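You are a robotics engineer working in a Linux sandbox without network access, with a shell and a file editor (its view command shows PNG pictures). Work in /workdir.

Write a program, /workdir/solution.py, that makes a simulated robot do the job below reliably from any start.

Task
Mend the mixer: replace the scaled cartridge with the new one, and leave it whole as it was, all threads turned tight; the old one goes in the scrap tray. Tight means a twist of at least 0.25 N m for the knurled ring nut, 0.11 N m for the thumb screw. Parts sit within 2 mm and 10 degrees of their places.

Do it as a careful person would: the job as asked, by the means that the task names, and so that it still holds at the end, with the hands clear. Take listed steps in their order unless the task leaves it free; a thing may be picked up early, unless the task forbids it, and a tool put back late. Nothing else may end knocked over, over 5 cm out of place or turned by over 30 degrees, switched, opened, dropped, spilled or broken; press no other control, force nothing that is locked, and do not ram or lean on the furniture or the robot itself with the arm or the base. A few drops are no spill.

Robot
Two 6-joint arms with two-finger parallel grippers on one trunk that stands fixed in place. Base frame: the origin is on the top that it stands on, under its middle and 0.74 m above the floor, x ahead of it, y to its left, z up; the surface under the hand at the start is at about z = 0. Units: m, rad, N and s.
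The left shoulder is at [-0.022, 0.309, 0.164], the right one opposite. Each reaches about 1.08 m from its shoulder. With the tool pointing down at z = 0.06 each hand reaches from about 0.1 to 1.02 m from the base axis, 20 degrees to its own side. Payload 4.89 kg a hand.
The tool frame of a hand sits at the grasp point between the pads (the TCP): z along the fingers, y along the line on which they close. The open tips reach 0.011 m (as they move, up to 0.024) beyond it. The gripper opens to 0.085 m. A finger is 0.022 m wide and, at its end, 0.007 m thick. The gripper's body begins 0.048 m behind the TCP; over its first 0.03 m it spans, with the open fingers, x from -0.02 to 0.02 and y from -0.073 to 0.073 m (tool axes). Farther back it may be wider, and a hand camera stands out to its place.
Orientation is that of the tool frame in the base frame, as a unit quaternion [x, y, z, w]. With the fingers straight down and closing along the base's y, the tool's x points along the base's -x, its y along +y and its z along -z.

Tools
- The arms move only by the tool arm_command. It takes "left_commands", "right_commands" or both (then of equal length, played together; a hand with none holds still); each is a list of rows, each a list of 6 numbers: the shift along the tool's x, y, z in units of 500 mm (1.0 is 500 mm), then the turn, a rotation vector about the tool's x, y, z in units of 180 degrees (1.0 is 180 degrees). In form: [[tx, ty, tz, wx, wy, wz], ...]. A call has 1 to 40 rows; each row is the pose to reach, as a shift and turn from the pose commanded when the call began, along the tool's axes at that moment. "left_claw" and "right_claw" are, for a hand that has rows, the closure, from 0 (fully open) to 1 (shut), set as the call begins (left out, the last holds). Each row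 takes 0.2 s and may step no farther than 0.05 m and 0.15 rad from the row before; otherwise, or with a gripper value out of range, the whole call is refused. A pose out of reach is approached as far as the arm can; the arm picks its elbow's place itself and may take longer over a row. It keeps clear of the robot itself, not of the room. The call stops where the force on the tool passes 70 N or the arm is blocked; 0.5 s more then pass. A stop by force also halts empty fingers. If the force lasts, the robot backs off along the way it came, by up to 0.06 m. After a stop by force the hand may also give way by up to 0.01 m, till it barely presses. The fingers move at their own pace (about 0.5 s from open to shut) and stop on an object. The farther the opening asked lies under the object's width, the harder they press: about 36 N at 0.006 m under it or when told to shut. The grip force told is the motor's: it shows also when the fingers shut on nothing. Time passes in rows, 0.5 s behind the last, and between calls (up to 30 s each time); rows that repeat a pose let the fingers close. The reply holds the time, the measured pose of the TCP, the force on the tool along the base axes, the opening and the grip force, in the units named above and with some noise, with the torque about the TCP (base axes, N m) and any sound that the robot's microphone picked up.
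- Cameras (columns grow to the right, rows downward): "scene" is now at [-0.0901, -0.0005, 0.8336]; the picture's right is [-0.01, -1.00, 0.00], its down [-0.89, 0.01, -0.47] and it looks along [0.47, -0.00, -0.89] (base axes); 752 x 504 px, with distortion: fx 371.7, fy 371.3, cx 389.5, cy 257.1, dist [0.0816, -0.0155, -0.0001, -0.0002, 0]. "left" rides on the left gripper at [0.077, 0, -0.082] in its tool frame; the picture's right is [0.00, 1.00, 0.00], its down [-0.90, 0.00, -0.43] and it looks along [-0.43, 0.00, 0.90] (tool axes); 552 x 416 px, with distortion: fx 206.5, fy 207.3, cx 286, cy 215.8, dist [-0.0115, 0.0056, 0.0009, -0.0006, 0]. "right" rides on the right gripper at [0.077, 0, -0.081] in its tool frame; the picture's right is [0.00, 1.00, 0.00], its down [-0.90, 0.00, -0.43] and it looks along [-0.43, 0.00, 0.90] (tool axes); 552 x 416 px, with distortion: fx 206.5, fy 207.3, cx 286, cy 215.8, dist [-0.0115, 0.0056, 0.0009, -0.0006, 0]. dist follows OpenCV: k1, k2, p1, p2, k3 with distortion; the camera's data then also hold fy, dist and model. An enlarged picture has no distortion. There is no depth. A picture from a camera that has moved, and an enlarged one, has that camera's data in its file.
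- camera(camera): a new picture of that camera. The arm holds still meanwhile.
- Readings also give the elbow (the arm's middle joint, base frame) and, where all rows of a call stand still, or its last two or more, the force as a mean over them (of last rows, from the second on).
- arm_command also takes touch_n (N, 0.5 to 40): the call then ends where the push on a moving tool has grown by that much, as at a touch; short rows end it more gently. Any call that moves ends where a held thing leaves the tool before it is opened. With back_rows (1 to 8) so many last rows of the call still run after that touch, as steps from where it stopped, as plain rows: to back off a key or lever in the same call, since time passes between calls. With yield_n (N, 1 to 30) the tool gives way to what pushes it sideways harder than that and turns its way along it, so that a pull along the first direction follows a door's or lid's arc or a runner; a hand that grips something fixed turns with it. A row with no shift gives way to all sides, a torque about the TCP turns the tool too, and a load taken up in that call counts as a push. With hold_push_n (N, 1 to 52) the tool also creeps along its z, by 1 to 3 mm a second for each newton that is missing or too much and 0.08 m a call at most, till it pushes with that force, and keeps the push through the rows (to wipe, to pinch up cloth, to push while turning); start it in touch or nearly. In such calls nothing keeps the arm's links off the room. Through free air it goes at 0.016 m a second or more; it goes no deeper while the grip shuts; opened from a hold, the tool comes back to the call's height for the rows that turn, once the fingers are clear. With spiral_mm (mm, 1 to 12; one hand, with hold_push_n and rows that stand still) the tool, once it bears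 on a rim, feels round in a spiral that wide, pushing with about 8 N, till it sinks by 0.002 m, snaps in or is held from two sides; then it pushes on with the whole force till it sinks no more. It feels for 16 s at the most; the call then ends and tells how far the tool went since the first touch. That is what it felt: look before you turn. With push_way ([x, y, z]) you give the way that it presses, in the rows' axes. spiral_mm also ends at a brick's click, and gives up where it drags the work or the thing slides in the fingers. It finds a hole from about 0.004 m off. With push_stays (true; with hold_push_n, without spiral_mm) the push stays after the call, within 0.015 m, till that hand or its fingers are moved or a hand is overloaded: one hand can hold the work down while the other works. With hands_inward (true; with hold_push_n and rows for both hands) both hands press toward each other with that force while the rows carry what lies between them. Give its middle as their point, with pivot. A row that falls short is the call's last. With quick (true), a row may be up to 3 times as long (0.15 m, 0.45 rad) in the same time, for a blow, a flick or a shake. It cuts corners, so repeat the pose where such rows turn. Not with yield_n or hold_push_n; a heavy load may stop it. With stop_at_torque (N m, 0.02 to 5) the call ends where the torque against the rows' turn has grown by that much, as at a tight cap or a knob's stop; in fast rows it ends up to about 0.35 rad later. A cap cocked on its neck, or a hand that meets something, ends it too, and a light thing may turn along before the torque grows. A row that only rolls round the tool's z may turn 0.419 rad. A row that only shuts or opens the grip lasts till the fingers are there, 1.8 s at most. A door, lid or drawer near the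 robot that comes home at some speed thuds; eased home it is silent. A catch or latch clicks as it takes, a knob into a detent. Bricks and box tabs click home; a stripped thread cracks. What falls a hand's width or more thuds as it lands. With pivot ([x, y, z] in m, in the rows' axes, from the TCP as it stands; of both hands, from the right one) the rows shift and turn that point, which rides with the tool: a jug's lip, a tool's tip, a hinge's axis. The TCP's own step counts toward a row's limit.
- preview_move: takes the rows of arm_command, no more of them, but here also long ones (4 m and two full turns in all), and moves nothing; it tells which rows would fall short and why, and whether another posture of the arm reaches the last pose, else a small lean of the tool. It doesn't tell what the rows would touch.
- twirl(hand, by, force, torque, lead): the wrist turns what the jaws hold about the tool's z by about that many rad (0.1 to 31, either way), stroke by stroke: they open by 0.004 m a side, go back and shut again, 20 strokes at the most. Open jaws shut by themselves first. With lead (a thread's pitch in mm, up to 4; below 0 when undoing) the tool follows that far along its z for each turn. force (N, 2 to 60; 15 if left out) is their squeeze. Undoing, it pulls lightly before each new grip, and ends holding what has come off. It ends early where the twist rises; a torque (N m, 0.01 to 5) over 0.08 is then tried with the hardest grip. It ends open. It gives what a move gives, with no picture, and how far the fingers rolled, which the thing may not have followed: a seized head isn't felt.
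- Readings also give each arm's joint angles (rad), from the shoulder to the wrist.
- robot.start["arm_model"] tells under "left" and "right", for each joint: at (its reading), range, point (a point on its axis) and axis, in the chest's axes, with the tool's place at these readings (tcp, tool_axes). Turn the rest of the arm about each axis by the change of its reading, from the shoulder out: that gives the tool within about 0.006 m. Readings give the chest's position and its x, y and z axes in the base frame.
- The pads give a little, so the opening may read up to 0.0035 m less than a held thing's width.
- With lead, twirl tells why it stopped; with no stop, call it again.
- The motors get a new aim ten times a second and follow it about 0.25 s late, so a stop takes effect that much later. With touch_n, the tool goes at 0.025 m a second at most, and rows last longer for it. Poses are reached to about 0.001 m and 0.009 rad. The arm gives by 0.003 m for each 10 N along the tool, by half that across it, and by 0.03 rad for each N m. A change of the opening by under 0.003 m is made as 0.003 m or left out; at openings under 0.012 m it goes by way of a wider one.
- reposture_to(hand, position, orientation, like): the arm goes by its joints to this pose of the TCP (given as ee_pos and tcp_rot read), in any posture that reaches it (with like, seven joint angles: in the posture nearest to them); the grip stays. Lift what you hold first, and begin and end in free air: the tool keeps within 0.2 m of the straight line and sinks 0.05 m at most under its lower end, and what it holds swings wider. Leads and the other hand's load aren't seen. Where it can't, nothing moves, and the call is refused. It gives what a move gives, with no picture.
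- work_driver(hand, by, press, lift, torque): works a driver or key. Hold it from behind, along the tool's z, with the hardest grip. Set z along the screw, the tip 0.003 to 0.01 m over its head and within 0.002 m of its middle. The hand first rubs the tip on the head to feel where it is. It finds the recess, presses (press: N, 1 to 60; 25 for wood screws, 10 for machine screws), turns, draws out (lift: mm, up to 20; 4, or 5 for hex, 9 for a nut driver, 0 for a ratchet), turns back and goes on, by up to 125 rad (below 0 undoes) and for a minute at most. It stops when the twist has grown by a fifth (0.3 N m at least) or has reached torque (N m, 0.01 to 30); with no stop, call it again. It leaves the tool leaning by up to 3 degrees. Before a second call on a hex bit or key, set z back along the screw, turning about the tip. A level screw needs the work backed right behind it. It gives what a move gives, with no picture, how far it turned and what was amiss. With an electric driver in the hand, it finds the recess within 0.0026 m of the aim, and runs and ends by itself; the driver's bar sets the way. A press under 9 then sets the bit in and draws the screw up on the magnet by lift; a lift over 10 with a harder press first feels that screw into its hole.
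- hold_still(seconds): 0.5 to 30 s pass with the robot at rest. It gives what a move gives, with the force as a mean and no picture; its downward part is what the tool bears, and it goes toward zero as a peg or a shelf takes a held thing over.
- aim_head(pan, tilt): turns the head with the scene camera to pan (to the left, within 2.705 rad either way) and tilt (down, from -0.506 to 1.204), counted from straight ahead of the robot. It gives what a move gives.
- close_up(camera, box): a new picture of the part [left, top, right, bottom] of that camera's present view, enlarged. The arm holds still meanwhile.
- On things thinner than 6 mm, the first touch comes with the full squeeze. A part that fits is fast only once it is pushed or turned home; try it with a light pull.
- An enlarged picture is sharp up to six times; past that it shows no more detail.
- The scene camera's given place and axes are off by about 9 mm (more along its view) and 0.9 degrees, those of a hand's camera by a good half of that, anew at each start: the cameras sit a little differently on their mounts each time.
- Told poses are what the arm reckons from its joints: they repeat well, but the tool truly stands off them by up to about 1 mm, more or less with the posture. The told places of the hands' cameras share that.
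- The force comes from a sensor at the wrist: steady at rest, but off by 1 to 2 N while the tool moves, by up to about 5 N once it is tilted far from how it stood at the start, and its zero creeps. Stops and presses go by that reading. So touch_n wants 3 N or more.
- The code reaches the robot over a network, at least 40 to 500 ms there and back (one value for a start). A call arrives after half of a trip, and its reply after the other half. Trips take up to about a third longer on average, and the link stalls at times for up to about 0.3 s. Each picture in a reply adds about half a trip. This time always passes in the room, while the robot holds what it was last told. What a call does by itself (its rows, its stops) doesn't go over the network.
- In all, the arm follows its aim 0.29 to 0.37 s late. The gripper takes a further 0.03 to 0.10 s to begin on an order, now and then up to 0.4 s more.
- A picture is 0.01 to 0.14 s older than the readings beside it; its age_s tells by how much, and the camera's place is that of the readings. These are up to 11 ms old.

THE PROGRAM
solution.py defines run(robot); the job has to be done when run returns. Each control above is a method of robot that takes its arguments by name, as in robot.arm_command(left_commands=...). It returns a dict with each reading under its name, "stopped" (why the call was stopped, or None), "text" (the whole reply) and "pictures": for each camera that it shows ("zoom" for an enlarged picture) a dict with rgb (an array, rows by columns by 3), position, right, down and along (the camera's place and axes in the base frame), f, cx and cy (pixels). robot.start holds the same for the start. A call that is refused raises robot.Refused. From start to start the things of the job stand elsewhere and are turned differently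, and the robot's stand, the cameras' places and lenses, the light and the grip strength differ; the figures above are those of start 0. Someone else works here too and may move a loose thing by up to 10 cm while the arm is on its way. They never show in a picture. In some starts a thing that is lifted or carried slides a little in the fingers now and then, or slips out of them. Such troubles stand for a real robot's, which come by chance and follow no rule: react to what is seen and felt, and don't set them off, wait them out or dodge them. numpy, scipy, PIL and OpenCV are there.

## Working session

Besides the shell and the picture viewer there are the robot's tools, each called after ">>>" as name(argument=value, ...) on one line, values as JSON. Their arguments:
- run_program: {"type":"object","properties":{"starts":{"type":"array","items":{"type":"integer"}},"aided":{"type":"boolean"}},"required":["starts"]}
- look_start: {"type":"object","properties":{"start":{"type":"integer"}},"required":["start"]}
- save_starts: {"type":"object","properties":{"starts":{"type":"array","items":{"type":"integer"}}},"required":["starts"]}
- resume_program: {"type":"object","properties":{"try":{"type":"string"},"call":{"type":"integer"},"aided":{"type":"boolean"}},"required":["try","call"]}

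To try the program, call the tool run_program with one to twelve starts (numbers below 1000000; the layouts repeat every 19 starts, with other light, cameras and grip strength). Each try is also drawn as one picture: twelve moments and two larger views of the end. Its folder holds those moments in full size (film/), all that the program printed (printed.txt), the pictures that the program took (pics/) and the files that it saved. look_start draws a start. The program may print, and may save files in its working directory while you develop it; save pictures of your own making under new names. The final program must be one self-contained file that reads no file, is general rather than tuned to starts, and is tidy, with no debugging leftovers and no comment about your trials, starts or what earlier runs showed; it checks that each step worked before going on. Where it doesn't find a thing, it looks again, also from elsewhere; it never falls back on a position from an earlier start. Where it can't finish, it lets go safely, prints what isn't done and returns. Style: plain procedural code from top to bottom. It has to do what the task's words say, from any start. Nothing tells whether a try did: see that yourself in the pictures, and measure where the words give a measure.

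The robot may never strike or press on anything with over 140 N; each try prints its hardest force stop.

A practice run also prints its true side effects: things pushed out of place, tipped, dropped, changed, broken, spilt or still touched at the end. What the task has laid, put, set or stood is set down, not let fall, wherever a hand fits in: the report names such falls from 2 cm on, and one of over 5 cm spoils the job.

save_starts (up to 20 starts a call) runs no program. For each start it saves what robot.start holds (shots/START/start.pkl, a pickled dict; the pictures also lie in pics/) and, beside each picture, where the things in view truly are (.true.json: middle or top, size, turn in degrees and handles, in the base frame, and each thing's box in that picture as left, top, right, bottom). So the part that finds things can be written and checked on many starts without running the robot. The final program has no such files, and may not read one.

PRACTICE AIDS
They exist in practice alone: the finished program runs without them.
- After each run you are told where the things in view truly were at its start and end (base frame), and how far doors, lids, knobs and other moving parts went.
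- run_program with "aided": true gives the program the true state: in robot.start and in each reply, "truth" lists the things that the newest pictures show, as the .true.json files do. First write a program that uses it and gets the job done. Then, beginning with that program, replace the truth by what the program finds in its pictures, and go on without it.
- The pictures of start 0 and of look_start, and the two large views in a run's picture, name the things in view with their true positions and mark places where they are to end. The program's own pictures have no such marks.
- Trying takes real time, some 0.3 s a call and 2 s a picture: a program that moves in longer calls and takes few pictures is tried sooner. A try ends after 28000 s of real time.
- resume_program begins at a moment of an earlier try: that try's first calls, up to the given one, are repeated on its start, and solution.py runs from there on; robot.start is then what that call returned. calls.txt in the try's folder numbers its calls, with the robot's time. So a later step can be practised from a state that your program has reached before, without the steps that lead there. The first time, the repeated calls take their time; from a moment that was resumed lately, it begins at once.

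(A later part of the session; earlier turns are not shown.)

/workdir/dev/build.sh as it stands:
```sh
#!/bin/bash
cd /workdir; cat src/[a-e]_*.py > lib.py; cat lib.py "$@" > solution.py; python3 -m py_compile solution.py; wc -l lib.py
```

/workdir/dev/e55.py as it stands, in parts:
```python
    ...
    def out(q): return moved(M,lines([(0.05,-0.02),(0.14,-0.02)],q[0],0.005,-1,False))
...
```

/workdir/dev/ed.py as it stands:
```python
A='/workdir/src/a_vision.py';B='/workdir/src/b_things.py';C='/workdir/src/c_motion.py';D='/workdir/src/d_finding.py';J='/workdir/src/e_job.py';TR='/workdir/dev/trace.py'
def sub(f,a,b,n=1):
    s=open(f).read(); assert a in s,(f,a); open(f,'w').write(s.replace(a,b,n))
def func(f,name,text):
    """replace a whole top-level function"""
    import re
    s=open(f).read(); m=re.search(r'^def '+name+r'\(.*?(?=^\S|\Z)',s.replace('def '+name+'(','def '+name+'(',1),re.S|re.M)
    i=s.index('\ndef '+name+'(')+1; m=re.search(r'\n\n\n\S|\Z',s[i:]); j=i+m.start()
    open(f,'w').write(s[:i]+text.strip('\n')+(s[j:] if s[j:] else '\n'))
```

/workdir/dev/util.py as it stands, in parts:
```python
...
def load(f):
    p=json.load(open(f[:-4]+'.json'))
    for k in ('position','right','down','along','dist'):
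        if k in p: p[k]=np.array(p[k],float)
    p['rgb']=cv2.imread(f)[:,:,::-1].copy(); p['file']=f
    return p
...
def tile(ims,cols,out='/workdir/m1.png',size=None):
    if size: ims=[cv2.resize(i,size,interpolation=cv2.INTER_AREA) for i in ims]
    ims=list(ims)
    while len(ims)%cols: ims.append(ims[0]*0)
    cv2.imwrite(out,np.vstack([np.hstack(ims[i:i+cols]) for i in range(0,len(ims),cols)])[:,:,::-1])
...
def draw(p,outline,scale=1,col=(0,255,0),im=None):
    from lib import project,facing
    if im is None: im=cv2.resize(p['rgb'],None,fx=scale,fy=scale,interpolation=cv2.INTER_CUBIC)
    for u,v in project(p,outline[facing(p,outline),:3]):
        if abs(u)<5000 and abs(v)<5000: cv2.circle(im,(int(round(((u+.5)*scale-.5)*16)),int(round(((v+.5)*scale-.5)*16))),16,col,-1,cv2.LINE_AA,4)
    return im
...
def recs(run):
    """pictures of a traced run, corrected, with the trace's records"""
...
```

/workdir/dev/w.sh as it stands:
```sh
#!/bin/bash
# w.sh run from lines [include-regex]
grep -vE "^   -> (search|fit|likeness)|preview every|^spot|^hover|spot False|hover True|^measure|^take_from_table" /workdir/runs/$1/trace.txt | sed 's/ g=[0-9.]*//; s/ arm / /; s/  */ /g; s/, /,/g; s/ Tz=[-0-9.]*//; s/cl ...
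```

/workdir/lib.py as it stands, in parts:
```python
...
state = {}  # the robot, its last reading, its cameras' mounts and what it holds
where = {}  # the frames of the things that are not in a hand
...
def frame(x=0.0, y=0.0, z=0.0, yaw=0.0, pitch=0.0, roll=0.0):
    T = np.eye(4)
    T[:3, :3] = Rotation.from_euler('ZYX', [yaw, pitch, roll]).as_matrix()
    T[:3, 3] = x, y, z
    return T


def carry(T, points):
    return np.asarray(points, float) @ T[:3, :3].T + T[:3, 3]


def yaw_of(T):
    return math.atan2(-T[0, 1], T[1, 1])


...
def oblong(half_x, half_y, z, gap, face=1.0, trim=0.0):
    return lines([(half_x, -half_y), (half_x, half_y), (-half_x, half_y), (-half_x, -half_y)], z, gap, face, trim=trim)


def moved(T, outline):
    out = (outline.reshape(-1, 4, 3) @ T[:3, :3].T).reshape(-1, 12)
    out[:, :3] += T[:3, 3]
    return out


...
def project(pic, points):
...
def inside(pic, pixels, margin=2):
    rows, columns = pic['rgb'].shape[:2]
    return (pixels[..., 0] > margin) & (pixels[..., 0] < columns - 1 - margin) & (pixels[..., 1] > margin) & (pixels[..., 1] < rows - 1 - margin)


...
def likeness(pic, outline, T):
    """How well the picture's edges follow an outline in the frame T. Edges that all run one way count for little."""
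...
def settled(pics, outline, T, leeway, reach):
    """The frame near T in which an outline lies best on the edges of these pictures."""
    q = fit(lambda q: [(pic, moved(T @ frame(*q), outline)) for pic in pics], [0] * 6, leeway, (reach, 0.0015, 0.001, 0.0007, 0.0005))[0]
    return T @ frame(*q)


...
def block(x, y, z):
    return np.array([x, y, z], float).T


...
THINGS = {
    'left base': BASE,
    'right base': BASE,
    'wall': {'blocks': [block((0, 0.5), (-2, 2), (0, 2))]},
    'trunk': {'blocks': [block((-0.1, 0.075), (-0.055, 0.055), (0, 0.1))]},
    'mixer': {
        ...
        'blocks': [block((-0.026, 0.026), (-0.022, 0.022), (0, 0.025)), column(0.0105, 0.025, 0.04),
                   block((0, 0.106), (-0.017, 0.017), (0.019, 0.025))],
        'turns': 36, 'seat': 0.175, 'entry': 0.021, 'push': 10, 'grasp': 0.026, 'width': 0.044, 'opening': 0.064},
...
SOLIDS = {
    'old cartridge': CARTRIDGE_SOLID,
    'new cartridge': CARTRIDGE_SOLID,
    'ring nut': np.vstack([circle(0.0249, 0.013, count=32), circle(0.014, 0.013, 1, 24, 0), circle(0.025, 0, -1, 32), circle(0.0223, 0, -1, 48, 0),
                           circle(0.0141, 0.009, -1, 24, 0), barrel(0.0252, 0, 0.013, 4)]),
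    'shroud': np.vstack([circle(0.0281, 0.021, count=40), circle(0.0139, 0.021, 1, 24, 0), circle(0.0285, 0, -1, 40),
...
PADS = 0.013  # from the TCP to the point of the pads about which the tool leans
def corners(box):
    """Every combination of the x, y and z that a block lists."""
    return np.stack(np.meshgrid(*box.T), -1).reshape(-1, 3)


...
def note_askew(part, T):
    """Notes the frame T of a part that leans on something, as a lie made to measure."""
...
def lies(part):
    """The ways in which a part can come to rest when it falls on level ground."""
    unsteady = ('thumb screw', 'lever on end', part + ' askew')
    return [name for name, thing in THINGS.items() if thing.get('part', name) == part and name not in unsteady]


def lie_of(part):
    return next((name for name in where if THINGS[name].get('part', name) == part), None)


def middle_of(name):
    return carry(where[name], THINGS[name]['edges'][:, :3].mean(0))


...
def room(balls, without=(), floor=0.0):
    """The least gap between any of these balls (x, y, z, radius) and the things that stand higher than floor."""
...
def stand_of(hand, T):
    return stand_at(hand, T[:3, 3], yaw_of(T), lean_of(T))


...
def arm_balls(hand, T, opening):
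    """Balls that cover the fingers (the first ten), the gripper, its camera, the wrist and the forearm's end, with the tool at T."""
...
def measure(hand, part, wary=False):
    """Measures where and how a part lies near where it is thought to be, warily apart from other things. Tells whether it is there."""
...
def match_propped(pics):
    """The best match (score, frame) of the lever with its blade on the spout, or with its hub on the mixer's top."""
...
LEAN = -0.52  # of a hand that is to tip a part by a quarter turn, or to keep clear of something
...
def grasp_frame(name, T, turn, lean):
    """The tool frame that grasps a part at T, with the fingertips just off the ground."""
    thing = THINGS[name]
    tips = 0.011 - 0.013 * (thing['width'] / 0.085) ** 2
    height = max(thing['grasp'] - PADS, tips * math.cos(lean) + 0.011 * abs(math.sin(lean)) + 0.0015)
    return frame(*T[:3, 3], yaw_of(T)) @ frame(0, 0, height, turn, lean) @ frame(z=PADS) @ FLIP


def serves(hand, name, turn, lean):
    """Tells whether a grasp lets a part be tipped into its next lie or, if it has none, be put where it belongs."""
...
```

View /workdir/m1.png

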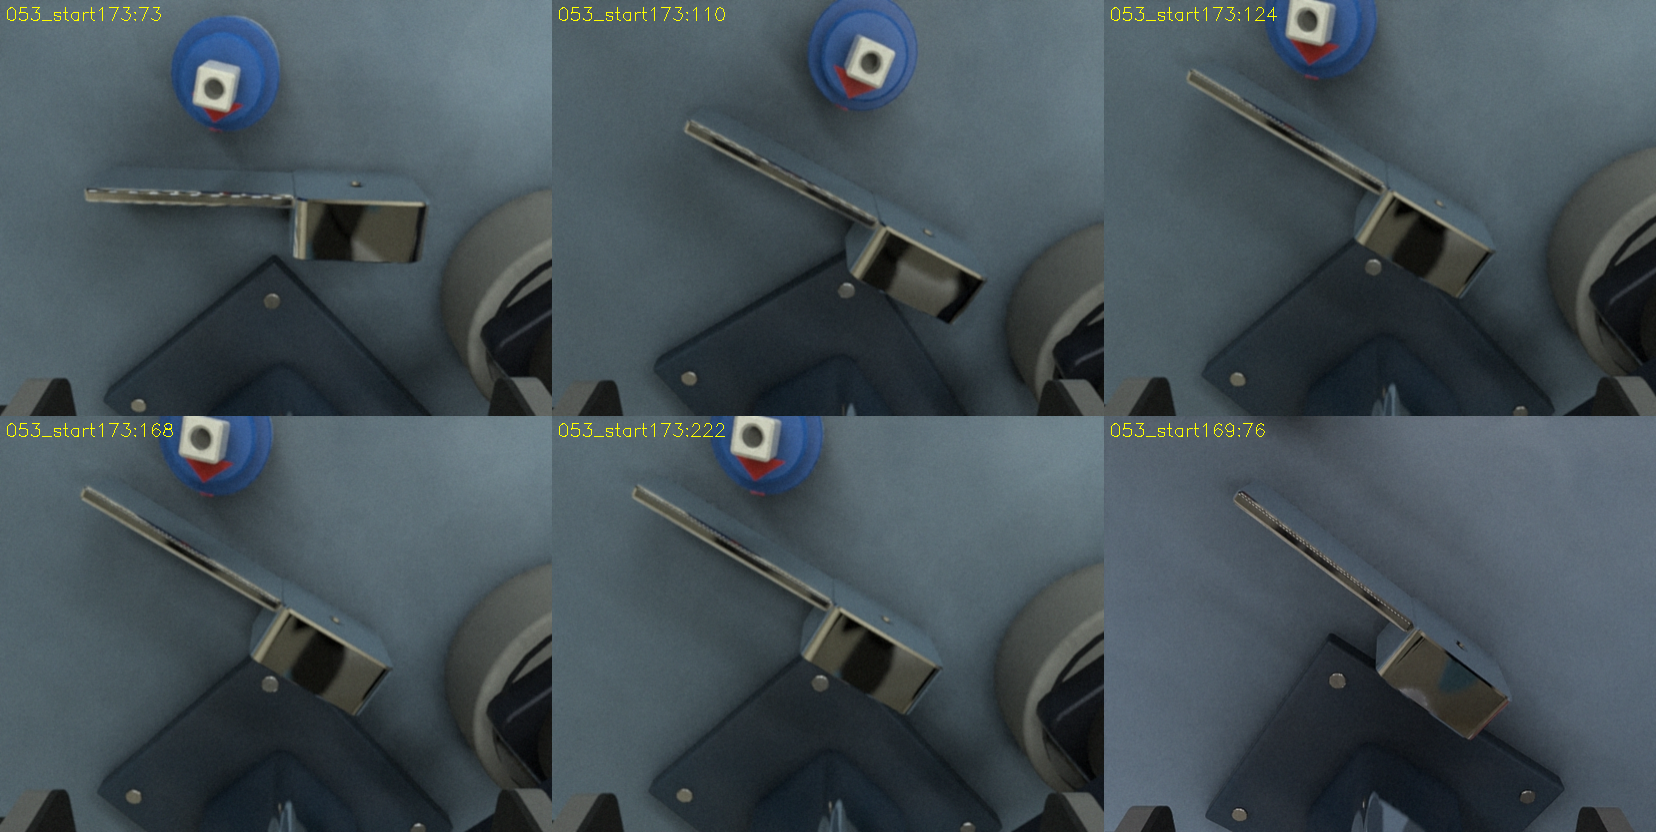

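```bash
cd /workdir; cat > dev/p.py <<'EOF'
import sys; sys.path.insert(0,'/workdir/dev')
from ed import *
sub(B,"block((0, 0.106), (-0.017, 0.017), (0.019, 0.025))","block((0.026, 0.106), (-0.017, 0.017), (0.019, 0.025))")
func(B,'add_lie','''
def top_of(box):
    half = (box[1] - box[0]) / 2 - 0.0005
    return moved(frame(*box.mean(0)), oblong(*half, 0.004, trim=0.0015))


def add_lie(part, words, pitch, roll, pinch, height, width, following):
    rest = frame(z=height, pitch=math.radians(pitch), roll=math.radians(roll)) @ frame(*np.negative(pinch))
    edges = moved(rest, SOLIDS[part])
    boxes = [carry(rest, corners(box)) for box in THINGS[part]['blocks']]
    thing = THINGS[f'{part} {words}'] = {
        'part': part, 'rest': rest, 'edges': edges[np.maximum(edges[:, 8], edges[:, 11]) > -0.75],
        'blocks': [np.array([box.min(0), box.max(0)]) for box in boxes],
        'turns': 1 if words == 'upside down' and part != 'lever' else 36, 'grasp': height + PADS, 'width': width, 'opening': width + 0.02}
    if words in ('on end', 'on its left', 'on its right'):  # upright chrome faces mirror the table, so only the tops show
        thing['edges'] = np.vstack([top_of(box) for box in thing['blocks'][::2]])
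    if 'colour' in THINGS[part]:
        thing['colour'] = THINGS[part]['colour']
    if following is not None:
        thing['next'] = f'{part} {following}'.strip()
''')
sub(B,"""    unsteady = ('thumb screw', 'lever on end', part + ' askew')
    return [name for name, thing in THINGS.items() if thing.get('part', name) == part and name not in unsteady]""",
"""    return [name for name, thing in THINGS.items() if thing.get('part', name) == part and name not in ('thumb screw', part + ' askew')]""")
EOF
python3 dev/p.py; dev/build.sh
cat > dev/e57.py <<'EOF'
import sys,time,re; sys.path.insert(0,'/workdir/dev')
from util import *
import lib; from lib import *
from multiprocessing import Pool
W=[e for e in pickle.load(open('/workdir/dev/wary.pkl','rb')) if e[2]=='lever' and e[0][:3]=='053']
jobs={}
for e in W: jobs.setdefault(e[0],[]).append(e)
jobs['053_start169']+= [('053_start169',n,'lever',None,0,0,0,0,0) for n in (80,93)]
def one(run):
    R={r['n']:r for r in recs(run)}; out=[]
    for e in jobs[run]:
        if e[1] not in R: continue
        r=R[e[1]]; part='lever'
        t=r['true'].get('mixer lever')
        where.clear(); where.update({k:v.copy() for k,v in r['where'].items() if k in THINGS}); state['lost']={}
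        if not e[3] and not (t and lie_of(part) and math.dist(middle_of(lie_of(part))[:2],t['centre'][:2])<0.06): continue
        lib.close_up=lambda *a: dict(r['pic'])
        sc=[]; _l=likeness
        def lk(*a):
            s=_l(*a); sc.append(s); return s
        lib.likeness=lk
        ok=measure('left',part,True); lib.likeness=_l
        name=lie_of(part)
        c=carry(where[name]@THINGS[name].get('rest',np.eye(4)),(0.04,0,0.0125)) if ok else None
        out.append(f"{run} {e[1]} old {e[3]} {e[4]:.2f} | {name} {np.round(sc,2)} d={math.dist(c[:2],t['centre'][:2])*1000 if t and ok else -1:.0f} {t and t.get('tilt')}")
    return out
print(lies('lever'))
with Pool(2) as p:
    for o in p.imap(one,list(jobs)): print('\n'.join(o),flush=True)
EOF
time python3 dev/e57.py
```

```text
1650 lib.py
['lever', 'lever on end', 'lever upside down', 'lever on its screw', 'lever on its left', 'lever on its right']
053_start169 76 old lever on its right 0.45 | lever on its right [0.33 0.29 0.23 0.18 0.22 0.7 ] d=2 90
053_start169 177 old lever on its right 0.45 | None [ 0.24  0.13  0.09  0.08 -0.12 -0.09] d=-1 90
053_start169 195 old None 0.22 | lever on end [0.18 0.38 0.19 0.2  0.11 0.27] d=1 90
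053_start169 222 old None 0.28 | None [0.04 0.19 0.16 0.19 0.16 0.12] d=-1 90
053_start169 238 old lever on its right 0.40 | None [0.05 0.08 0.02 0.03 0.03 0.25] d=-1 90
053_start169 93 old None 0.00 | lever on its right [0.31 0.4  0.14 0.14 0.38 0.63] d=5 90
053_start170 76 old lever 0.70 | lever [ 0.7   0.35  0.34  0.37  0.44 -0.17] d=1 0
053_start170 101 old lever 0.70 | lever [ 0.7   0.22  0.35  0.3  -0.05  0.09] d=1 0
053_start170 158 old lever on its left 0.43 | lever [ 0.38 -0.16  0.27  0.24  0.13 -0.04] d=280 71
053_start170 175 old lever on its left 0.45 | lever [0.44 0.26 0.3  0.25 0.1  0.09] d=281 71
053_start170 195 old lever on its left 0.40 | lever [0.39 0.28 0.28 0.25 0.05 0.09] d=280 71
053_start170 219 old lever 0.42 | None [0.42 0.27 0.32 0.3  0.38 0.19] d=-1 71
053_start170 241 old lever 0.40 | lever [ 0.41 -0.03  0.25  0.25  0.2   0.04] d=281 71
053_start170 255 old lever 0.41 | lever [0.41 0.26 0.25 0.26 0.34 0.1 ] d=281 71
053_start170 270 old lever on its left 0.38 | lever [ 0.39  0.26  0.26  0.26  0.17 -0.08] d=280 71
053_start170 290 old lever on its left 0.47 | lever [0.4  0.25 0.28 0.26 0.2  0.12] d=282 71
053_start170 316 old lever 0.43 | lever [ 0.43 -0.13  0.27  0.26  0.23  0.08] d=281 71
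053_start170 344 old lever 0.38 | lever [0.39 0.26 0.24 0.25 0.12 0.16] d=280 71
053_start170 364 old lever 0.46 | lever [0.44 0.1  0.32 0.29 0.03 0.39] d=331 71
053_start172 75 old lever 0.72 | lever [ 0.72  0.1   0.3   0.24 -0.02  0.08] d=0 0
053_start172 92 old lever upside down 0.71 | lever upside down [0.52 0.42 0.71 0.47 0.38 0.42] d=2 180
053_start172 118 old lever upside down 0.70 | lever upside down [0.61 0.45 0.7  0.47 0.36 0.47] d=2 180
053_start172 163 old lever upside down 0.69 | lever upside down [0.46 0.29 0.69 0.5  0.34 0.06] d=1 180
053_start172 199 old lever upside down 0.70 | lever upside down [0.61 0.31 0.7  0.63 0.39 0.26] d=1 174
053_start172 352 old None 0.38 | None [0.38 0.16 0.3  0.27 0.12 0.17] d=-1 9
053_start172 355 old lever on its left 0.45 | None [0.16 0.13 0.27 0.   0.02 0.24] d=-1 9
053_start172 367 old lever 0.56 | lever [ 0.56 -0.27  0.33  0.27 -0.05 -0.13] d=4 8
053_start172 411 old lever 0.70 | lever [0.7  0.44 0.42 0.33 0.09 0.39] d=0 0
053_start173 73 old lever on its right 0.47 | lever on its right [0.48 0.57 0.32 0.31 0.29 0.71] d=0 90
053_start173 103 old None 0.33 | lever on its right [0.02 0.44 0.31 0.27 0.39 0.69] d=3 90
053_start173 110 old lever on its right 0.40 | lever on its right [ 0.37 -0.02  0.27  0.01  0.06  0.65] d=1 90
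053_start173 124 old lever on its right 0.50 | lever on its right [0.13 0.41 0.32 0.06 0.48 0.61] d=3 90
053_start173 146 old lever on its right 0.41 | lever on its right [0.17 0.34 0.3  0.12 0.42 0.67] d=3 90
053_start173 168 old lever on its right 0.51 | lever on its right [0.2  0.36 0.32 0.11 0.2  0.58] d=3 90
053_start173 190 old None 0.33 | lever on its right [ 0.18 -0.13  0.33  0.05  0.41  0.7 ] d=3 90
053_start173 193 old lever on its right 0.41 | lever on end [0.33 0.54 0.24 0.13 0.41 0.4 ] d=39 90
053_start173 222 old lever on its right 0.46 | lever on its right [0.17 0.43 0.36 0.1  0.24 0.48] d=2 90
053_start173 244 old lever on its right 0.39 | lever on its right [0.19 0.47 0.34 0.12 0.21 0.51] d=2 90
053_start176 75 old lever 0.65 | lever [ 0.65 -0.04  0.31  0.32  0.23  0.02] d=0 0
053_start176 117 old None 0.23 | lever on its right [0.2  0.26 0.14 0.09 0.35 0.39] d=5 90
053_start176 233 old lever 0.41 | lever [0.41 0.22 0.28 0.25 0.09 0.24] d=30 0
053_start176 305 old lever on its left 0.44 | None [-0.02  0.13 -0.04  0.32  0.04 -0.07] d=-1 0
053_start176 308 old None 0.32 | None [ 0.12  0.02  0.07  0.26  0.3  -0.13] d=-1 0
053_start176 342 old lever 0.39 | lever [ 0.41 -0.08  0.24  0.28 -0.05  0.23] d=114 0
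053_start176 441 old lever on its left 0.43 | None [ 0.29  0.01 -0.05  0.24  0.1   0.09] d=-1 0
053_start176 453 old lever 0.42 | lever [0.39 0.25 0.21 0.19 0.22 0.03] d=173 0
053_start176 456 old lever on its right 0.43 | None [ 0.33 -0.07  0.24  0.25  0.01 -0.3 ] d=-1 0
real	1m6.780s
user	2m7.472s
sys	0m3.849s
```

```bash
cd /workdir; cat > dev/e58.py <<'EOF'
import sys,time,re; sys.path.insert(0,'/workdir/dev')
from util import *
import lib; from lib import *
R={r['n']:r for r in recs('053_start169')}
ims=[]
T=frame(0.467,0.214,0,math.radians(-7))@frame(-0.0095,0,0)
for n,r in R.items():
    if n>130 and r['caller'][0] in('measure','seek','spot') :
        px=project(r['pic'],carry(T,(0,0,0.06)))
        if inside(r['pic'],px,20) and len(ims)<6 and (r['camera']!='scene' or n<140):
            s=likeness(r['pic'],THINGS['lever on end']['edges'],T)
            T2=settled([r['pic']],THINGS['lever on end']['edges'],T,[0.003, 0.003, 0.0003, 0.3, 0.001, 0.001],0.002)
            print(n,r['camera'],r['caller'],s,likeness(r['pic'],THINGS['lever on end']['edges'],T2))
            im=draw(r['pic'],moved(T2,THINGS['lever on end']['edges']))
            ims.append(cv2.resize(im,(552,416)))
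tile(ims,3)
EOF
python3 dev/e58.py
```

```text
132 scene ('seek', 'lever') 0.22223950048546942 0.2599200202097002
159 left ('seek', 'lever') 0.5599388346076115 0.5093144471284982
168 left ('measure', 'left', 'lever') 0.18657207852037438 0.4770477208430059
171 left ('seek', 'lever') 0.4480041276537427 0.556590802454573
192 left ('seek', 'lever') 0.3909165656207069 0.3911071524537205
195 left ('measure', 'left', 'lever') 0.30271666501201283 0.36584425123546793
```

View /workdir/m1.png

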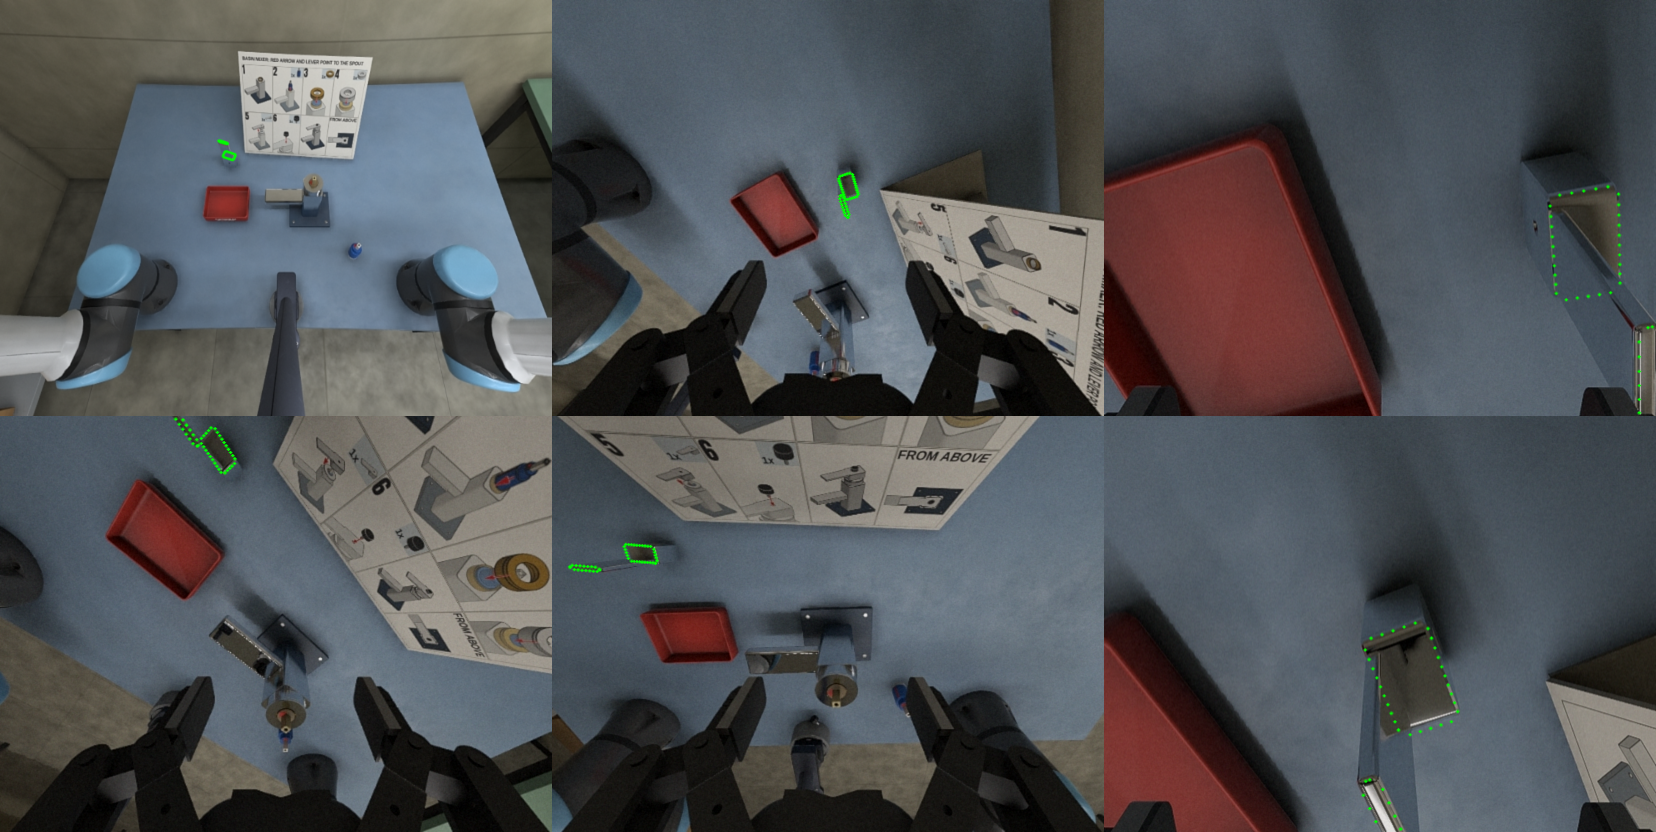

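```bash
cd /workdir; dev/w.sh 053_start173 '#124 ' 40 . 260; echo; dev/w.sh 053_start170 '#31[6-9] ' 22 . 220; tail -30 runs/053_start170/trace.txt | cut -c1-220 | grep -v likeness;  cat runs/053_start170/printed.txt | cut -c1-200
```

```text
 #124 close_up left mixer lever:[ 80 -126 22]y106t90
 -> measure True lever on its right <[ 72.3 -139.4 6.3] yaw 105.3 tilt 0.3>
 -> seek True 
 -> take_from_table False 
 -> take_from_table False 
shove lever
 #126 t=347.2 n=9 c1.0 p=[ 22. -104.3 107.5] y=82.3 F=[0.4,0.0,0.8] w=0.0 
 #127 t=349.2 T5 n=18 p=[ 23. -104.5 94.4] y=82.3 F=[0.0,-0.6,1.1] w=0.0 left hand out of reach,approached as far as the arm can: row 5 (row 5: the arm would meet the robot's body; short by 0.006 m and 0.0 rad)
 #128 t=351.2 n=2 c0.859 p=[ 23. -104.5 94.4] y=82.3 F=[-0.3,-0.3,1.2] w=0.0121 
 #129 t=352.8 n=3 p=[ 23.1 -104.5 124.6] y=82.3 F=[0.0,0.3,1.1] w=0.0121 
 #130 t=356.0 n=11 c0.247 p=[144.2 -29.3 274.1] y=98.2 F=[0.3,0.0,0.6] w=0.0641 
 #131 close_up left mixer lever:[ 80 -126 22]y106t90
 -> measure_on_mixer (<[144.9 -30. 179.8] yaw 90.2 tilt 0.1>,0.0045) 
seek_propped
 #133 t=363.1 n=24 c0.0 p=[196.9 4.5 274. ] y=-76.0 F=[-0.5,0.6,0.7] w=0.0851 
 #134 t=366.5 n=12 c0.0 p=[214.1 20.1 290.7] y=-144.6 F=[-0.2,-0.1,0.5] w=0.0851 
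 #135 close_up left 
 #137 t=370.8 n=12 c0.0 p=[145.4 70.1 289.9] y=-89.8 F=[0.7,-0.3,0.8] w=0.0851 
 #138 close_up left 
 #140 t=375.0 n=12 c0.0 p=[ 74. 20. 289.7] y=-35.5 F=[-0.2,0.2,1.1] w=0.0851 
 #141 close_up left 
match_propped
 -> match_propped (0.1778,<[159.5 13.1 117.6] yaw 97.6 tilt 20.5>) 
 -> seek_propped False 
seek lever
 #142 t=390.7 n=15 p=[-73.6 269.9 600.4] y=-89.7 F=[-0.6,-0.4,0.7] w=0.0851 
 #143 camera scene mixer lever:[ 80 -126 22]y106t90
 -> spot True lever on its right <[ 75.2 -129.7 0. ] yaw 110.0 tilt 0.0>
 #145 t=400.5 n=26 c0.0 p=[ 74.6 -107.8 160.3] y=47.5 F=[-0.2,-0.5,1.8] w=0.0851 
 #146 close_up left mixer lever:[ 80 -126 22]y106t90
 -> measure True lever on its right <[ 72.9 -140.6 4.5] yaw 105.5 tilt 2.8>
 -> seek True 
 -> take_from_table False 
 -> take_from_table False 
shove lever
 #148 t=409.4 n=9 c1.0 p=[ 22.1 -104.7 108.5] y=82.6 F=[0.3,0.9,1.3] w=0.0 
 #149 t=411.4 T5 n=18 p=[ 22.2 -105.4 93.7] y=82.6 F=[-0.4,-0.2,1.2] w=0.0 left hand out of reach,approached as far as the arm can: row 5 (row 5: the arm would meet the robot's body; short by 0.005 m and 0.0 rad)
 #150 t=413.3 n=2 c0.859 p=[ 22.2 -105.4 93.7] y=82.6 F=[-0.4,-0.2,1.2] w=0.0121 
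 #151 t=414.9 n=3 p=[ 22.1 -105.7 123.7] y=82.6 F=[-0.3,0.0,1.0] w=0.0121 
 #152 t=418.2 n=11 c0.247 p=[146. -29.9 274.1] y=98.2 F=[0.1,0.2,0.6] w=0.0641 

 #316 close_up left mixer lever:[231 49 162]y-79t71
 -> measure True lever <[304.6 359.5 -0. ] yaw -87.4 tilt 0.0>
 -> seek True 
 -> take_from_table False 
 -> take_from_table False 
shove lever
 #317 preview left hand would fall short: row 23,24,25,26,27,28,29,(row 23: the would meet the robot's body; short by 0.003 m and 0.087 rad; no clear posture reaches the last pose from here; it does with the tool 
 #319 t=817.0 n=19 c1.0 p=[381.4 381.8 100.7] y=-22.4 l=30 F=[1.1,-1.0,0.2] w=0.0 
 #320 t=821.4 T5 n=18 p=[349. 396.4 41. ] y=-22.4 l=30 F=[1.0,-0.7,0.5] w=0.0 
 #321 t=824.1 T12 n=10 p=[334.9 358.2 39.2] y=-22.9 l=30 F=[1.0,0.2,0.3] w=0.0 
 #322 t=826.4 n=8 p=[380.7 381.8 101.8] y=-22.4 l=30 F=[0.6,-0.5,-0.1] w=0.0 
 -> shove True 
 #323 t=827.7 n=2 c0.859 p=[380.9 381.8 101.9] y=-22.2 l=30 F=[1.0,-0.4,-0.4] w=0.0121 
 #324 t=829.1 n=3 p=[380.6 381.7 132.2] y=-22.4 l=30 F=[1.0,-0.9,-0.5] w=0.0121 
seek lever
 #325 t=835.2 n=27 p=[-73.5 270.8 600.1] y=-90.0 F=[0.3,-1.0,-0.4] w=0.0121 
 #326 t=836.9 n=2 c0.0 p=[-73.5 270.7 600.1] y=-89.8 F=[0.2,-1.1,-0.2] w=0.0851 
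 #327 camera scene mixer lever:[231 49 162]y-79t71
 -> spot True lever on its right <[ -69.2 -529.1 0. ] yaw 10.0 tilt 0.0>
 -> hover False 
 -> hover False 
 -> spot True lever <[ -6.7 -556. 0. ] yaw -177.0 tilt 0.0>
  #376 t=958.8 arm n=2 claw=0.716 p=[192.  437.1  80.2] y=67.6 l=60 F=[0.1, -0.9, 1.4] Tz=-0.08 w=0.0239 g=0.0  
  #377 t=959.8 arm n=3 p=[192.  437.1  80.2] y=67.6 l=60 F=[0.0, -0.7, 1.3] Tz=-0.08 w=0.0239 g=0.0  left hand out of reach, approached as far as the arm can: row 1 (row 1: the arm would meet the robot's body; short by 0
seek lever
  #378 t=960.7 arm n=34 p=[192.  437.1  80.2] y=67.5 l=60 F=[0.0, -0.6, 1.7] Tz=-0.06 w=0.0239 g=0.0  left hand out of reach, approached as far as the arm can: row 1 (row 1: the arm would meet the robot's body; short by 
  #379 t=961.6 arm n=33 p=[192.  437.1  80.2] y=67.5 l=60 F=[0.0, -0.9, 1.3] Tz=-0.08 w=0.0239 g=0.0  left hand out of reach, approached as far as the arm can: row 1 (row 1: the arm would meet the robot's body; short by 
  SETBACK in seek the left hand cannot reach where it should go
  #380 t=963.0 arm n=2 claw=0.578 p=[192.  437.1  80.2] y=67.6 l=60 F=[-0.4, -0.8, 1.4] Tz=-0.03 w=0.036 g=0.1  
  #381 t=963.7 arm n=3 p=[192.1 437.1  80.1] y=67.6 l=60 F=[0.3, -1.1, 1.5] Tz=-0.11 w=0.036 g=0.0 row 1: the arm was blocked (arm near the robot's body) stops so far: 1
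  #382 t=965.0 arm n=2 claw=0.435 p=[192.4 437.1  80.1] y=67.6 l=60 F=[0.9, -1.5, 1.2] Tz=0.1 w=0.0481 g=0.2  stops so far: 1
  #383 t=965.8 arm n=3 p=[193.2 437.1  80.6] y=67.6 l=60 F=[1.5, -1.3, 3.5] Tz=0.0 w=0.0481 g=0.0 row 1: the arm was blocked (hand on the robot's body) stops so far: 2
STEP get the hands clear
  #384 t=966.5 arm n=34 p=[193.5 437.   80.6] y=67.5 l=60 F=[1.5, -1.9, 2.4] Tz=0.01 w=0.0481 g=0.0 row 1: the arm was blocked (hand on the robot's body) stops so far: 3
  #385 t=967.8 arm n=2 claw=0.293 p=[193.5 437.1  80.8] y=67.6 l=60 F=[2.0, -1.5, 2.0] Tz=-0.04 w=0.0605 g=0.1  stops so far: 3
  #386 t=968.6 arm n=3 p=[193.8 437.3  81.2] y=67.6 l=60 F=[1.4, -1.3, 3.1] Tz=0.0 w=0.0605 g=0.1 row 1: the arm was blocked (hand on the robot's body) stops so far: 4
  #387 t=969.9 arm n=2 claw=0.147 p=[194.4 437.7  81.4] y=67.5 l=60 F=[1.0, -0.3, 2.4] Tz=-0.01 w=0.0727 g=0.1  stops so far: 4
  #388 t=970.8 arm n=3 p=[194.4 437.7  81.4] y=67.4 l=60 F=[1.2, -0.5, 2.1] Tz=-0.03 w=0.0727 g=0.0  left hand out of reach, approached as far as the arm can: row 1 (row 1: the arm would meet the robot's body; short by 0
  #389 t=971.8 arm n=34 p=[194.4 437.7  81.4] y=67.4 l=60 F=[1.2, -0.4, 2.3] Tz=-0.03 w=0.0727 g=0.0  left hand out of reach, approached as far as the arm can: row 1 (row 1: the arm would meet the robot's body; short by 
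  #390 t=972.7 arm n=33 p=[194.4 437.7  81.4] y=67.4 l=60 F=[1.1, -0.5, 2.3] Tz=-0.01 w=0.0727 g=0.1  left hand out of reach, approached as far as the arm can: row 1 (row 1: the arm would meet the robot's body; short by 
  #391 t=974.1 arm n=2 claw=0.004 p=[194.1 437.6  81.1] y=67.3 l=60 F=[1.0, 0.4, 2.6] Tz=-0.08 w=0.0857 g=0.1  stops so far: 4
  #392 t=975.0 arm n=3 p=[194.2 437.3  83. ] y=67.4 l=60 F=[1.7, -1.4, 1.8] Tz=-0.11 w=0.0851 g=0.0  left hand out of reach, approached as far as the arm can: row 1 (row 1: the arm would meet the robot's body; short by 0
  #393 t=975.9 arm n=34 p=[194.2 437.4  83. ] y=67.4 l=60 F=[1.6, -1.3, 2.2] Tz=-0.07 w=0.0851 g=0.0  left hand out of reach, approached as far as the arm can: row 1 (row 1: the arm would meet the robot's body; short by 
  #394 t=977.0 arm n=33 p=[194.2 437.4  83. ] y=67.4 l=60 F=[1.6, -1.2, 2.3] Tz=-0.07 w=0.0851 g=0.0  left hand out of reach, approached as far as the arm can: row 1 (row 1: the arm would meet the robot's body; short by 
  #395 t=978.1 arm n=2 claw=0.0 p=[194.2 437.4  83.1] y=67.4 l=60 F=[1.6, -1.5, 2.2] Tz=-0.09 w=0.0851 g=0.0  stops so far: 4
  #396 t=979.0 arm n=3 p=[194.2 437.4  83.1] y=67.4 l=60 F=[1.7, -1.3, 2.1] Tz=-0.09 w=0.0851 g=0.2  left hand out of reach, approached as far as the arm can: row 1 (row 1: the arm would meet the robot's body; short by 0
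  #397 t=980.0 arm n=34 p=[194.2 437.4  83.1] y=67.4 l=60 F=[1.7, -1.2, 2.3] Tz=-0.09 w=0.0851 g=0.0  left hand out of reach, approached as far as the arm can: row 1 (row 1: the arm would meet the robot's body; short by 
  #398 t=980.9 arm n=33 p=[194.2 437.4  83.1] y=67.4 l=60 F=[1.4, -1.2, 2.4] Tz=-0.05 w=0.0851 g=0.1  left hand out of reach, approached as far as the arm can: row 1 (row 1: the arm would meet the robot's body; short by 
  #399 t=982.0 arm n=2 claw=0.0 p=[194.2 437.4  83.1] y=67.4 l=60 F=[1.2, -1.4, 2.0] Tz=-0.05 w=0.0851 g=0.1  stops so far: 4
  #400 t=982.9 arm n=3 p=[194.2 437.4  83.1] y=67.4 l=60 F=[1.4, -1.3, 2.3] Tz=-0.06 w=0.0851 g=0.1  left hand out of reach, approached as far as the arm can: row 1 (row 1: the arm would meet the robot's body; short by 0
  #401 t=983.9 arm n=34 p=[194.2 437.4  83.1] y=67.4 l=60 F=[1.3, -1.2, 2.4] Tz=-0.05 w=0.0851 g=0.2  left hand out of reach, approached as far as the arm can: row 1 (row 1: the arm would meet the robot's body; short by 
  #402 t=984.8 arm n=33 p=[194.2 437.4  83.1] y=67.4 l=60 F=[1.5, -0.9, 2.4] Tz=-0.07 w=0.0851 g=0.1  left hand out of reach, approached as far as the arm can: row 1 (row 1: the arm would meet the robot's body; short by 
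DROP <[ -4.6   1.8 229.4] yaw 4.4 tilt 44.2>
While trying to drop: the lever slipped out of the fingers.
DROP <[ -2.9  -0.1 218.7] yaw 2.2 tilt 0.0>
While trying to drop: the lever slipped out of the fingers.
While trying to fit the lever: the lever does not come to stand upright.
While trying to fit the lever: the left hand cannot reach where it should go.
While trying to fit the lever: the left hand cannot reach where it should go.
While trying to fit the lever: the left hand cannot reach where it should go.
While trying to fit the lever: stopped in row 1 (left hand): the arm was blocked (arm near the robot's body); the commanded pose is now the measured one.
While trying to fit the lever: stopped in row 1 (left hand): the arm was blocked (hand on the robot's body); the commanded pose is now the measured one.
While trying to get the hands clear: stopped in row 1 (left hand): the arm was blocked (hand on the robot's body); the commanded pose is now the measured one.
While trying to get the hands clear: stopped in row 1 (left hand): the arm was blocked (hand on the robot's body); the commanded pose is now the measured one.
While trying to get the hands clear: the left hand cannot reach where it should go.
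While trying to get the hands clear: the left hand cannot reach where it should go.
While trying to get the hands clear: the left hand cannot reach where it should go.
While trying to get the hands clear: the left hand cannot reach where it should go.
Not done: fit the lever; drop; fit the lever; drop; fit the lever.
calls 402 time 984.8
```

```bash
cd /workdir; cat runs/053_start175/printed.txt | cut -c1-160; grep -n -A6 'match_propped (0.[4-9]' runs/053_start175/trace.txt runs/053_start170/trace.txt runs/053_start172/trace.txt | cut -c1-230 | head -50; python3 - <<'EOF'
import sys; sys.path.insert(0,'/workdir/dev')
from util import *
for run in ('053_start175','053_start170'):
    print([ (r['n']) for r in recs(run) if r['caller'] and r['caller'][0]=='seek_propped'])
EOF
```

```text
DROP <[  7.4  -0.3 227.6] yaw -3.8 tilt 0.0>
While trying to drop: the lever slipped out of the fingers.
While trying to fit the lever: neither hand can get at the lever.
While trying to fit the lever: neither hand can get at the lever.
While trying to fit the lever: neither hand can get at the lever.
While trying to fit the lever: neither hand can get at the lever.
While trying to fit the lever: neither hand can get at the lever.
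While trying to fit the lever: neither hand can get at the lever.
Not done: fit the lever; drop; fit the lever; drop; fit the lever; drop; fit the lever.
calls 139 time 383.1
runs/053_start175/trace.txt:163:   -> match_propped (0.6769, <[206.5 -25.5 195.1] yaw 90.9 tilt 69.4>) 
runs/053_start175/trace.txt-164-   -> seek_propped True 
runs/053_start175/trace.txt-165-take_from_table left lever
runs/053_start175/trace.txt-166-   -> take_from_table False 
runs/053_start175/trace.txt-167-align_camera right
runs/053_start175/trace.txt-168-  #71 t=175.2 arm n=16 p=[-74.2 270.5 599.8] y=-90.2 F=[-0.2, -0.5, -0.6] Tz=-0.01 w=0.0853 g=0.0  
runs/053_start175/trace.txt-169-  #72 t=180.2 arm Rn=20 Rclaw=0.0 p=[195.5 -30.5 340.1] y=-170.9 F=[-0.9, -0.9, 0.3] Tz=0.03 w=0.0853 g=0.0  
--
runs/053_start175/trace.txt:270:   -> match_propped (0.6635, <[206.5 -25.5 194.9] yaw 91.4 tilt 69.4>) 
runs/053_start175/trace.txt-271-   -> seek_propped True 
runs/053_start175/trace.txt-272-take_from_table left lever
runs/053_start175/trace.txt-273-   -> take_from_table False 
runs/053_start175/trace.txt-274-take_from_table right lever
runs/053_start175/trace.txt-275-   -> take_from_table False 
runs/053_start175/trace.txt-276-shove lever
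--
runs/053_start175/trace.txt:351:   -> match_propped (0.6769, <[206.3 -25.5 195.4] yaw 90.8 tilt 69.4>) 
runs/053_start175/trace.txt-352-   -> seek_propped True 
runs/053_start175/trace.txt-353-take_from_table left lever
runs/053_start175/trace.txt-354-   -> take_from_table False 
runs/053_start175/trace.txt-355-take_from_table right lever
runs/053_start175/trace.txt-356-   -> take_from_table False 
runs/053_start175/trace.txt-357-shove lever
--
runs/053_start175/trace.txt:432:   -> match_propped (0.6655, <[206.1 -25.8 195.2] yaw 90.6 tilt 69.5>) 
runs/053_start175/trace.txt-433-   -> seek_propped True 
runs/053_start175/trace.txt-434-take_from_table left lever
runs/053_start175/trace.txt-435-   -> take_from_table False 
runs/053_start175/trace.txt-436-take_from_table right lever
runs/053_start175/trace.txt-437-   -> take_from_table False 
runs/053_start175/trace.txt-438-shove lever
--
runs/053_start175/trace.txt:513:   -> match_propped (0.6635, <[206.5 -25.6 195.1] yaw 90.8 tilt 69.3>) 
runs/053_start175/trace.txt-514-   -> seek_propped True 
runs/053_start175/trace.txt-515-take_from_table left lever
runs/053_start175/trace.txt-516-   -> take_from_table False 
runs/053_start175/trace.txt-517-take_from_table right lever
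runs/053_start175/trace.txt-518-   -> take_from_table False 
runs/053_start175/trace.txt-519-shove lever
--
runs/053_start175/trace.txt:594:   -> match_propped (0.6146, <[206.4 -25.6 194.8] yaw 91.3 tilt 69.0>) 
runs/053_start175/trace.txt-595-   -> seek_propped True 
runs/053_start175/trace.txt-596-take_from_table left lever
runs/053_start175/trace.txt-597-   -> take_from_table False 
runs/053_start175/trace.txt-598-take_from_table right lever
runs/053_start175/trace.txt-599-   -> take_from_table False 
runs/053_start175/trace.txt-600-shove lever
--
runs/053_start170/trace.txt:406:   -> match_propped (0.6609, <[234.9  25.3 195. ] yaw 100.7 tilt 69.3>) 
runs/053_start170/trace.txt-407-   -> seek_propped True 
[64, 67, 70, 88, 91, 94, 99, 102, 105, 110, 113, 116, 121, 124, 127, 132, 135, 138]
[65, 68, 71, 134, 137, 140]
```

```bash
cd /workdir; cat > dev/e59.py <<'EOF'
import sys,time,re; sys.path.insert(0,'/workdir/dev')
from util import *
import lib; from lib import *
R={r['n']:r for r in recs('053_start175')}
r=R[70]
where.clear(); where.update({k:v.copy() for k,v in r['where'].items()})
state['bases']={'left':where['left base'][:2,3],'right':where['right base'][:2,3]}
s,T=match_propped([R[n]['pic'] for n in (64,67,70)])
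note_askew('lever',T)
name='lever askew'; th=THINGS[name]; W=where[name]
print(s,W[:3,3],yaw_of(W),th['grasp'],where.keys(), np.linalg.inv(where['mixer'])@T)
for turn in (0,math.pi):
    for lean in (0,LEAN,-LEAN):
        g=grasp_frame(name,W,turn,lean); st=stand_of('left',g)
        b=arm_balls('left',g,th['opening'])
        print(turn,lean,round(st[3]-st[0],2),'low',round((b[10:,2]-b[10:,3]).min(),3),serves('left',name,turn,lean),{k:round(room(b,set(where)-{k},W[2,3]+.008),4) for k in where if k!=name and room(b,set(where)-{k},W[2,3]+.008)<.02})
ims=[cv2.resize(draw(R[n]['pic'],moved(T,THINGS['lever']['edges'])),(552,416)) for n in (64,67,70)]
tile(ims,3)
EOF
python3 dev/e59.py
```

```text
0.6768575546792047 [ 0.20620973 -0.01145905  0.10386145] -1.555344543068739 0.10951232278828124 dict_keys(['leaflet', 'wall', 'scrap tray', 'new cartridge', 'mixer', 'shroud', 'ring nut', 'old cartridge', 'trunk', 'left base', 'right base', 'lever askew']) [[ 0.35235387 -0.01451738  0.93575424  0.00531008]
 [-0.00162999  0.99986864  0.01612583 -0.01078131]
 [-0.93586543 -0.00720727  0.35228392  0.19508952]
 [ 0.          0.          0.          1.        ]]
0 0 -0.61 low 0.263 False {'old cartridge': np.float64(0.0026)}
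0 -0.52 -0.62 low 0.216 True {'shroud': np.float64(0.0195), 'old cartridge': np.float64(0.0038)}
0 0.52 -0.6 low 0.25 False {'shroud': np.float64(0.0195), 'old cartridge': np.float64(0.0015)}
3.141592653589793 0 2.53 low 0.263 False {'old cartridge': np.float64(0.0026)}
3.141592653589793 -0.52 2.54 low 0.216 False {'shroud': np.float64(0.0195), 'old cartridge': np.float64(0.0015)}
3.141592653589793 0.52 2.52 low 0.25 False {'shroud': np.float64(0.0195), 'old cartridge': np.float64(0.0038)}
```

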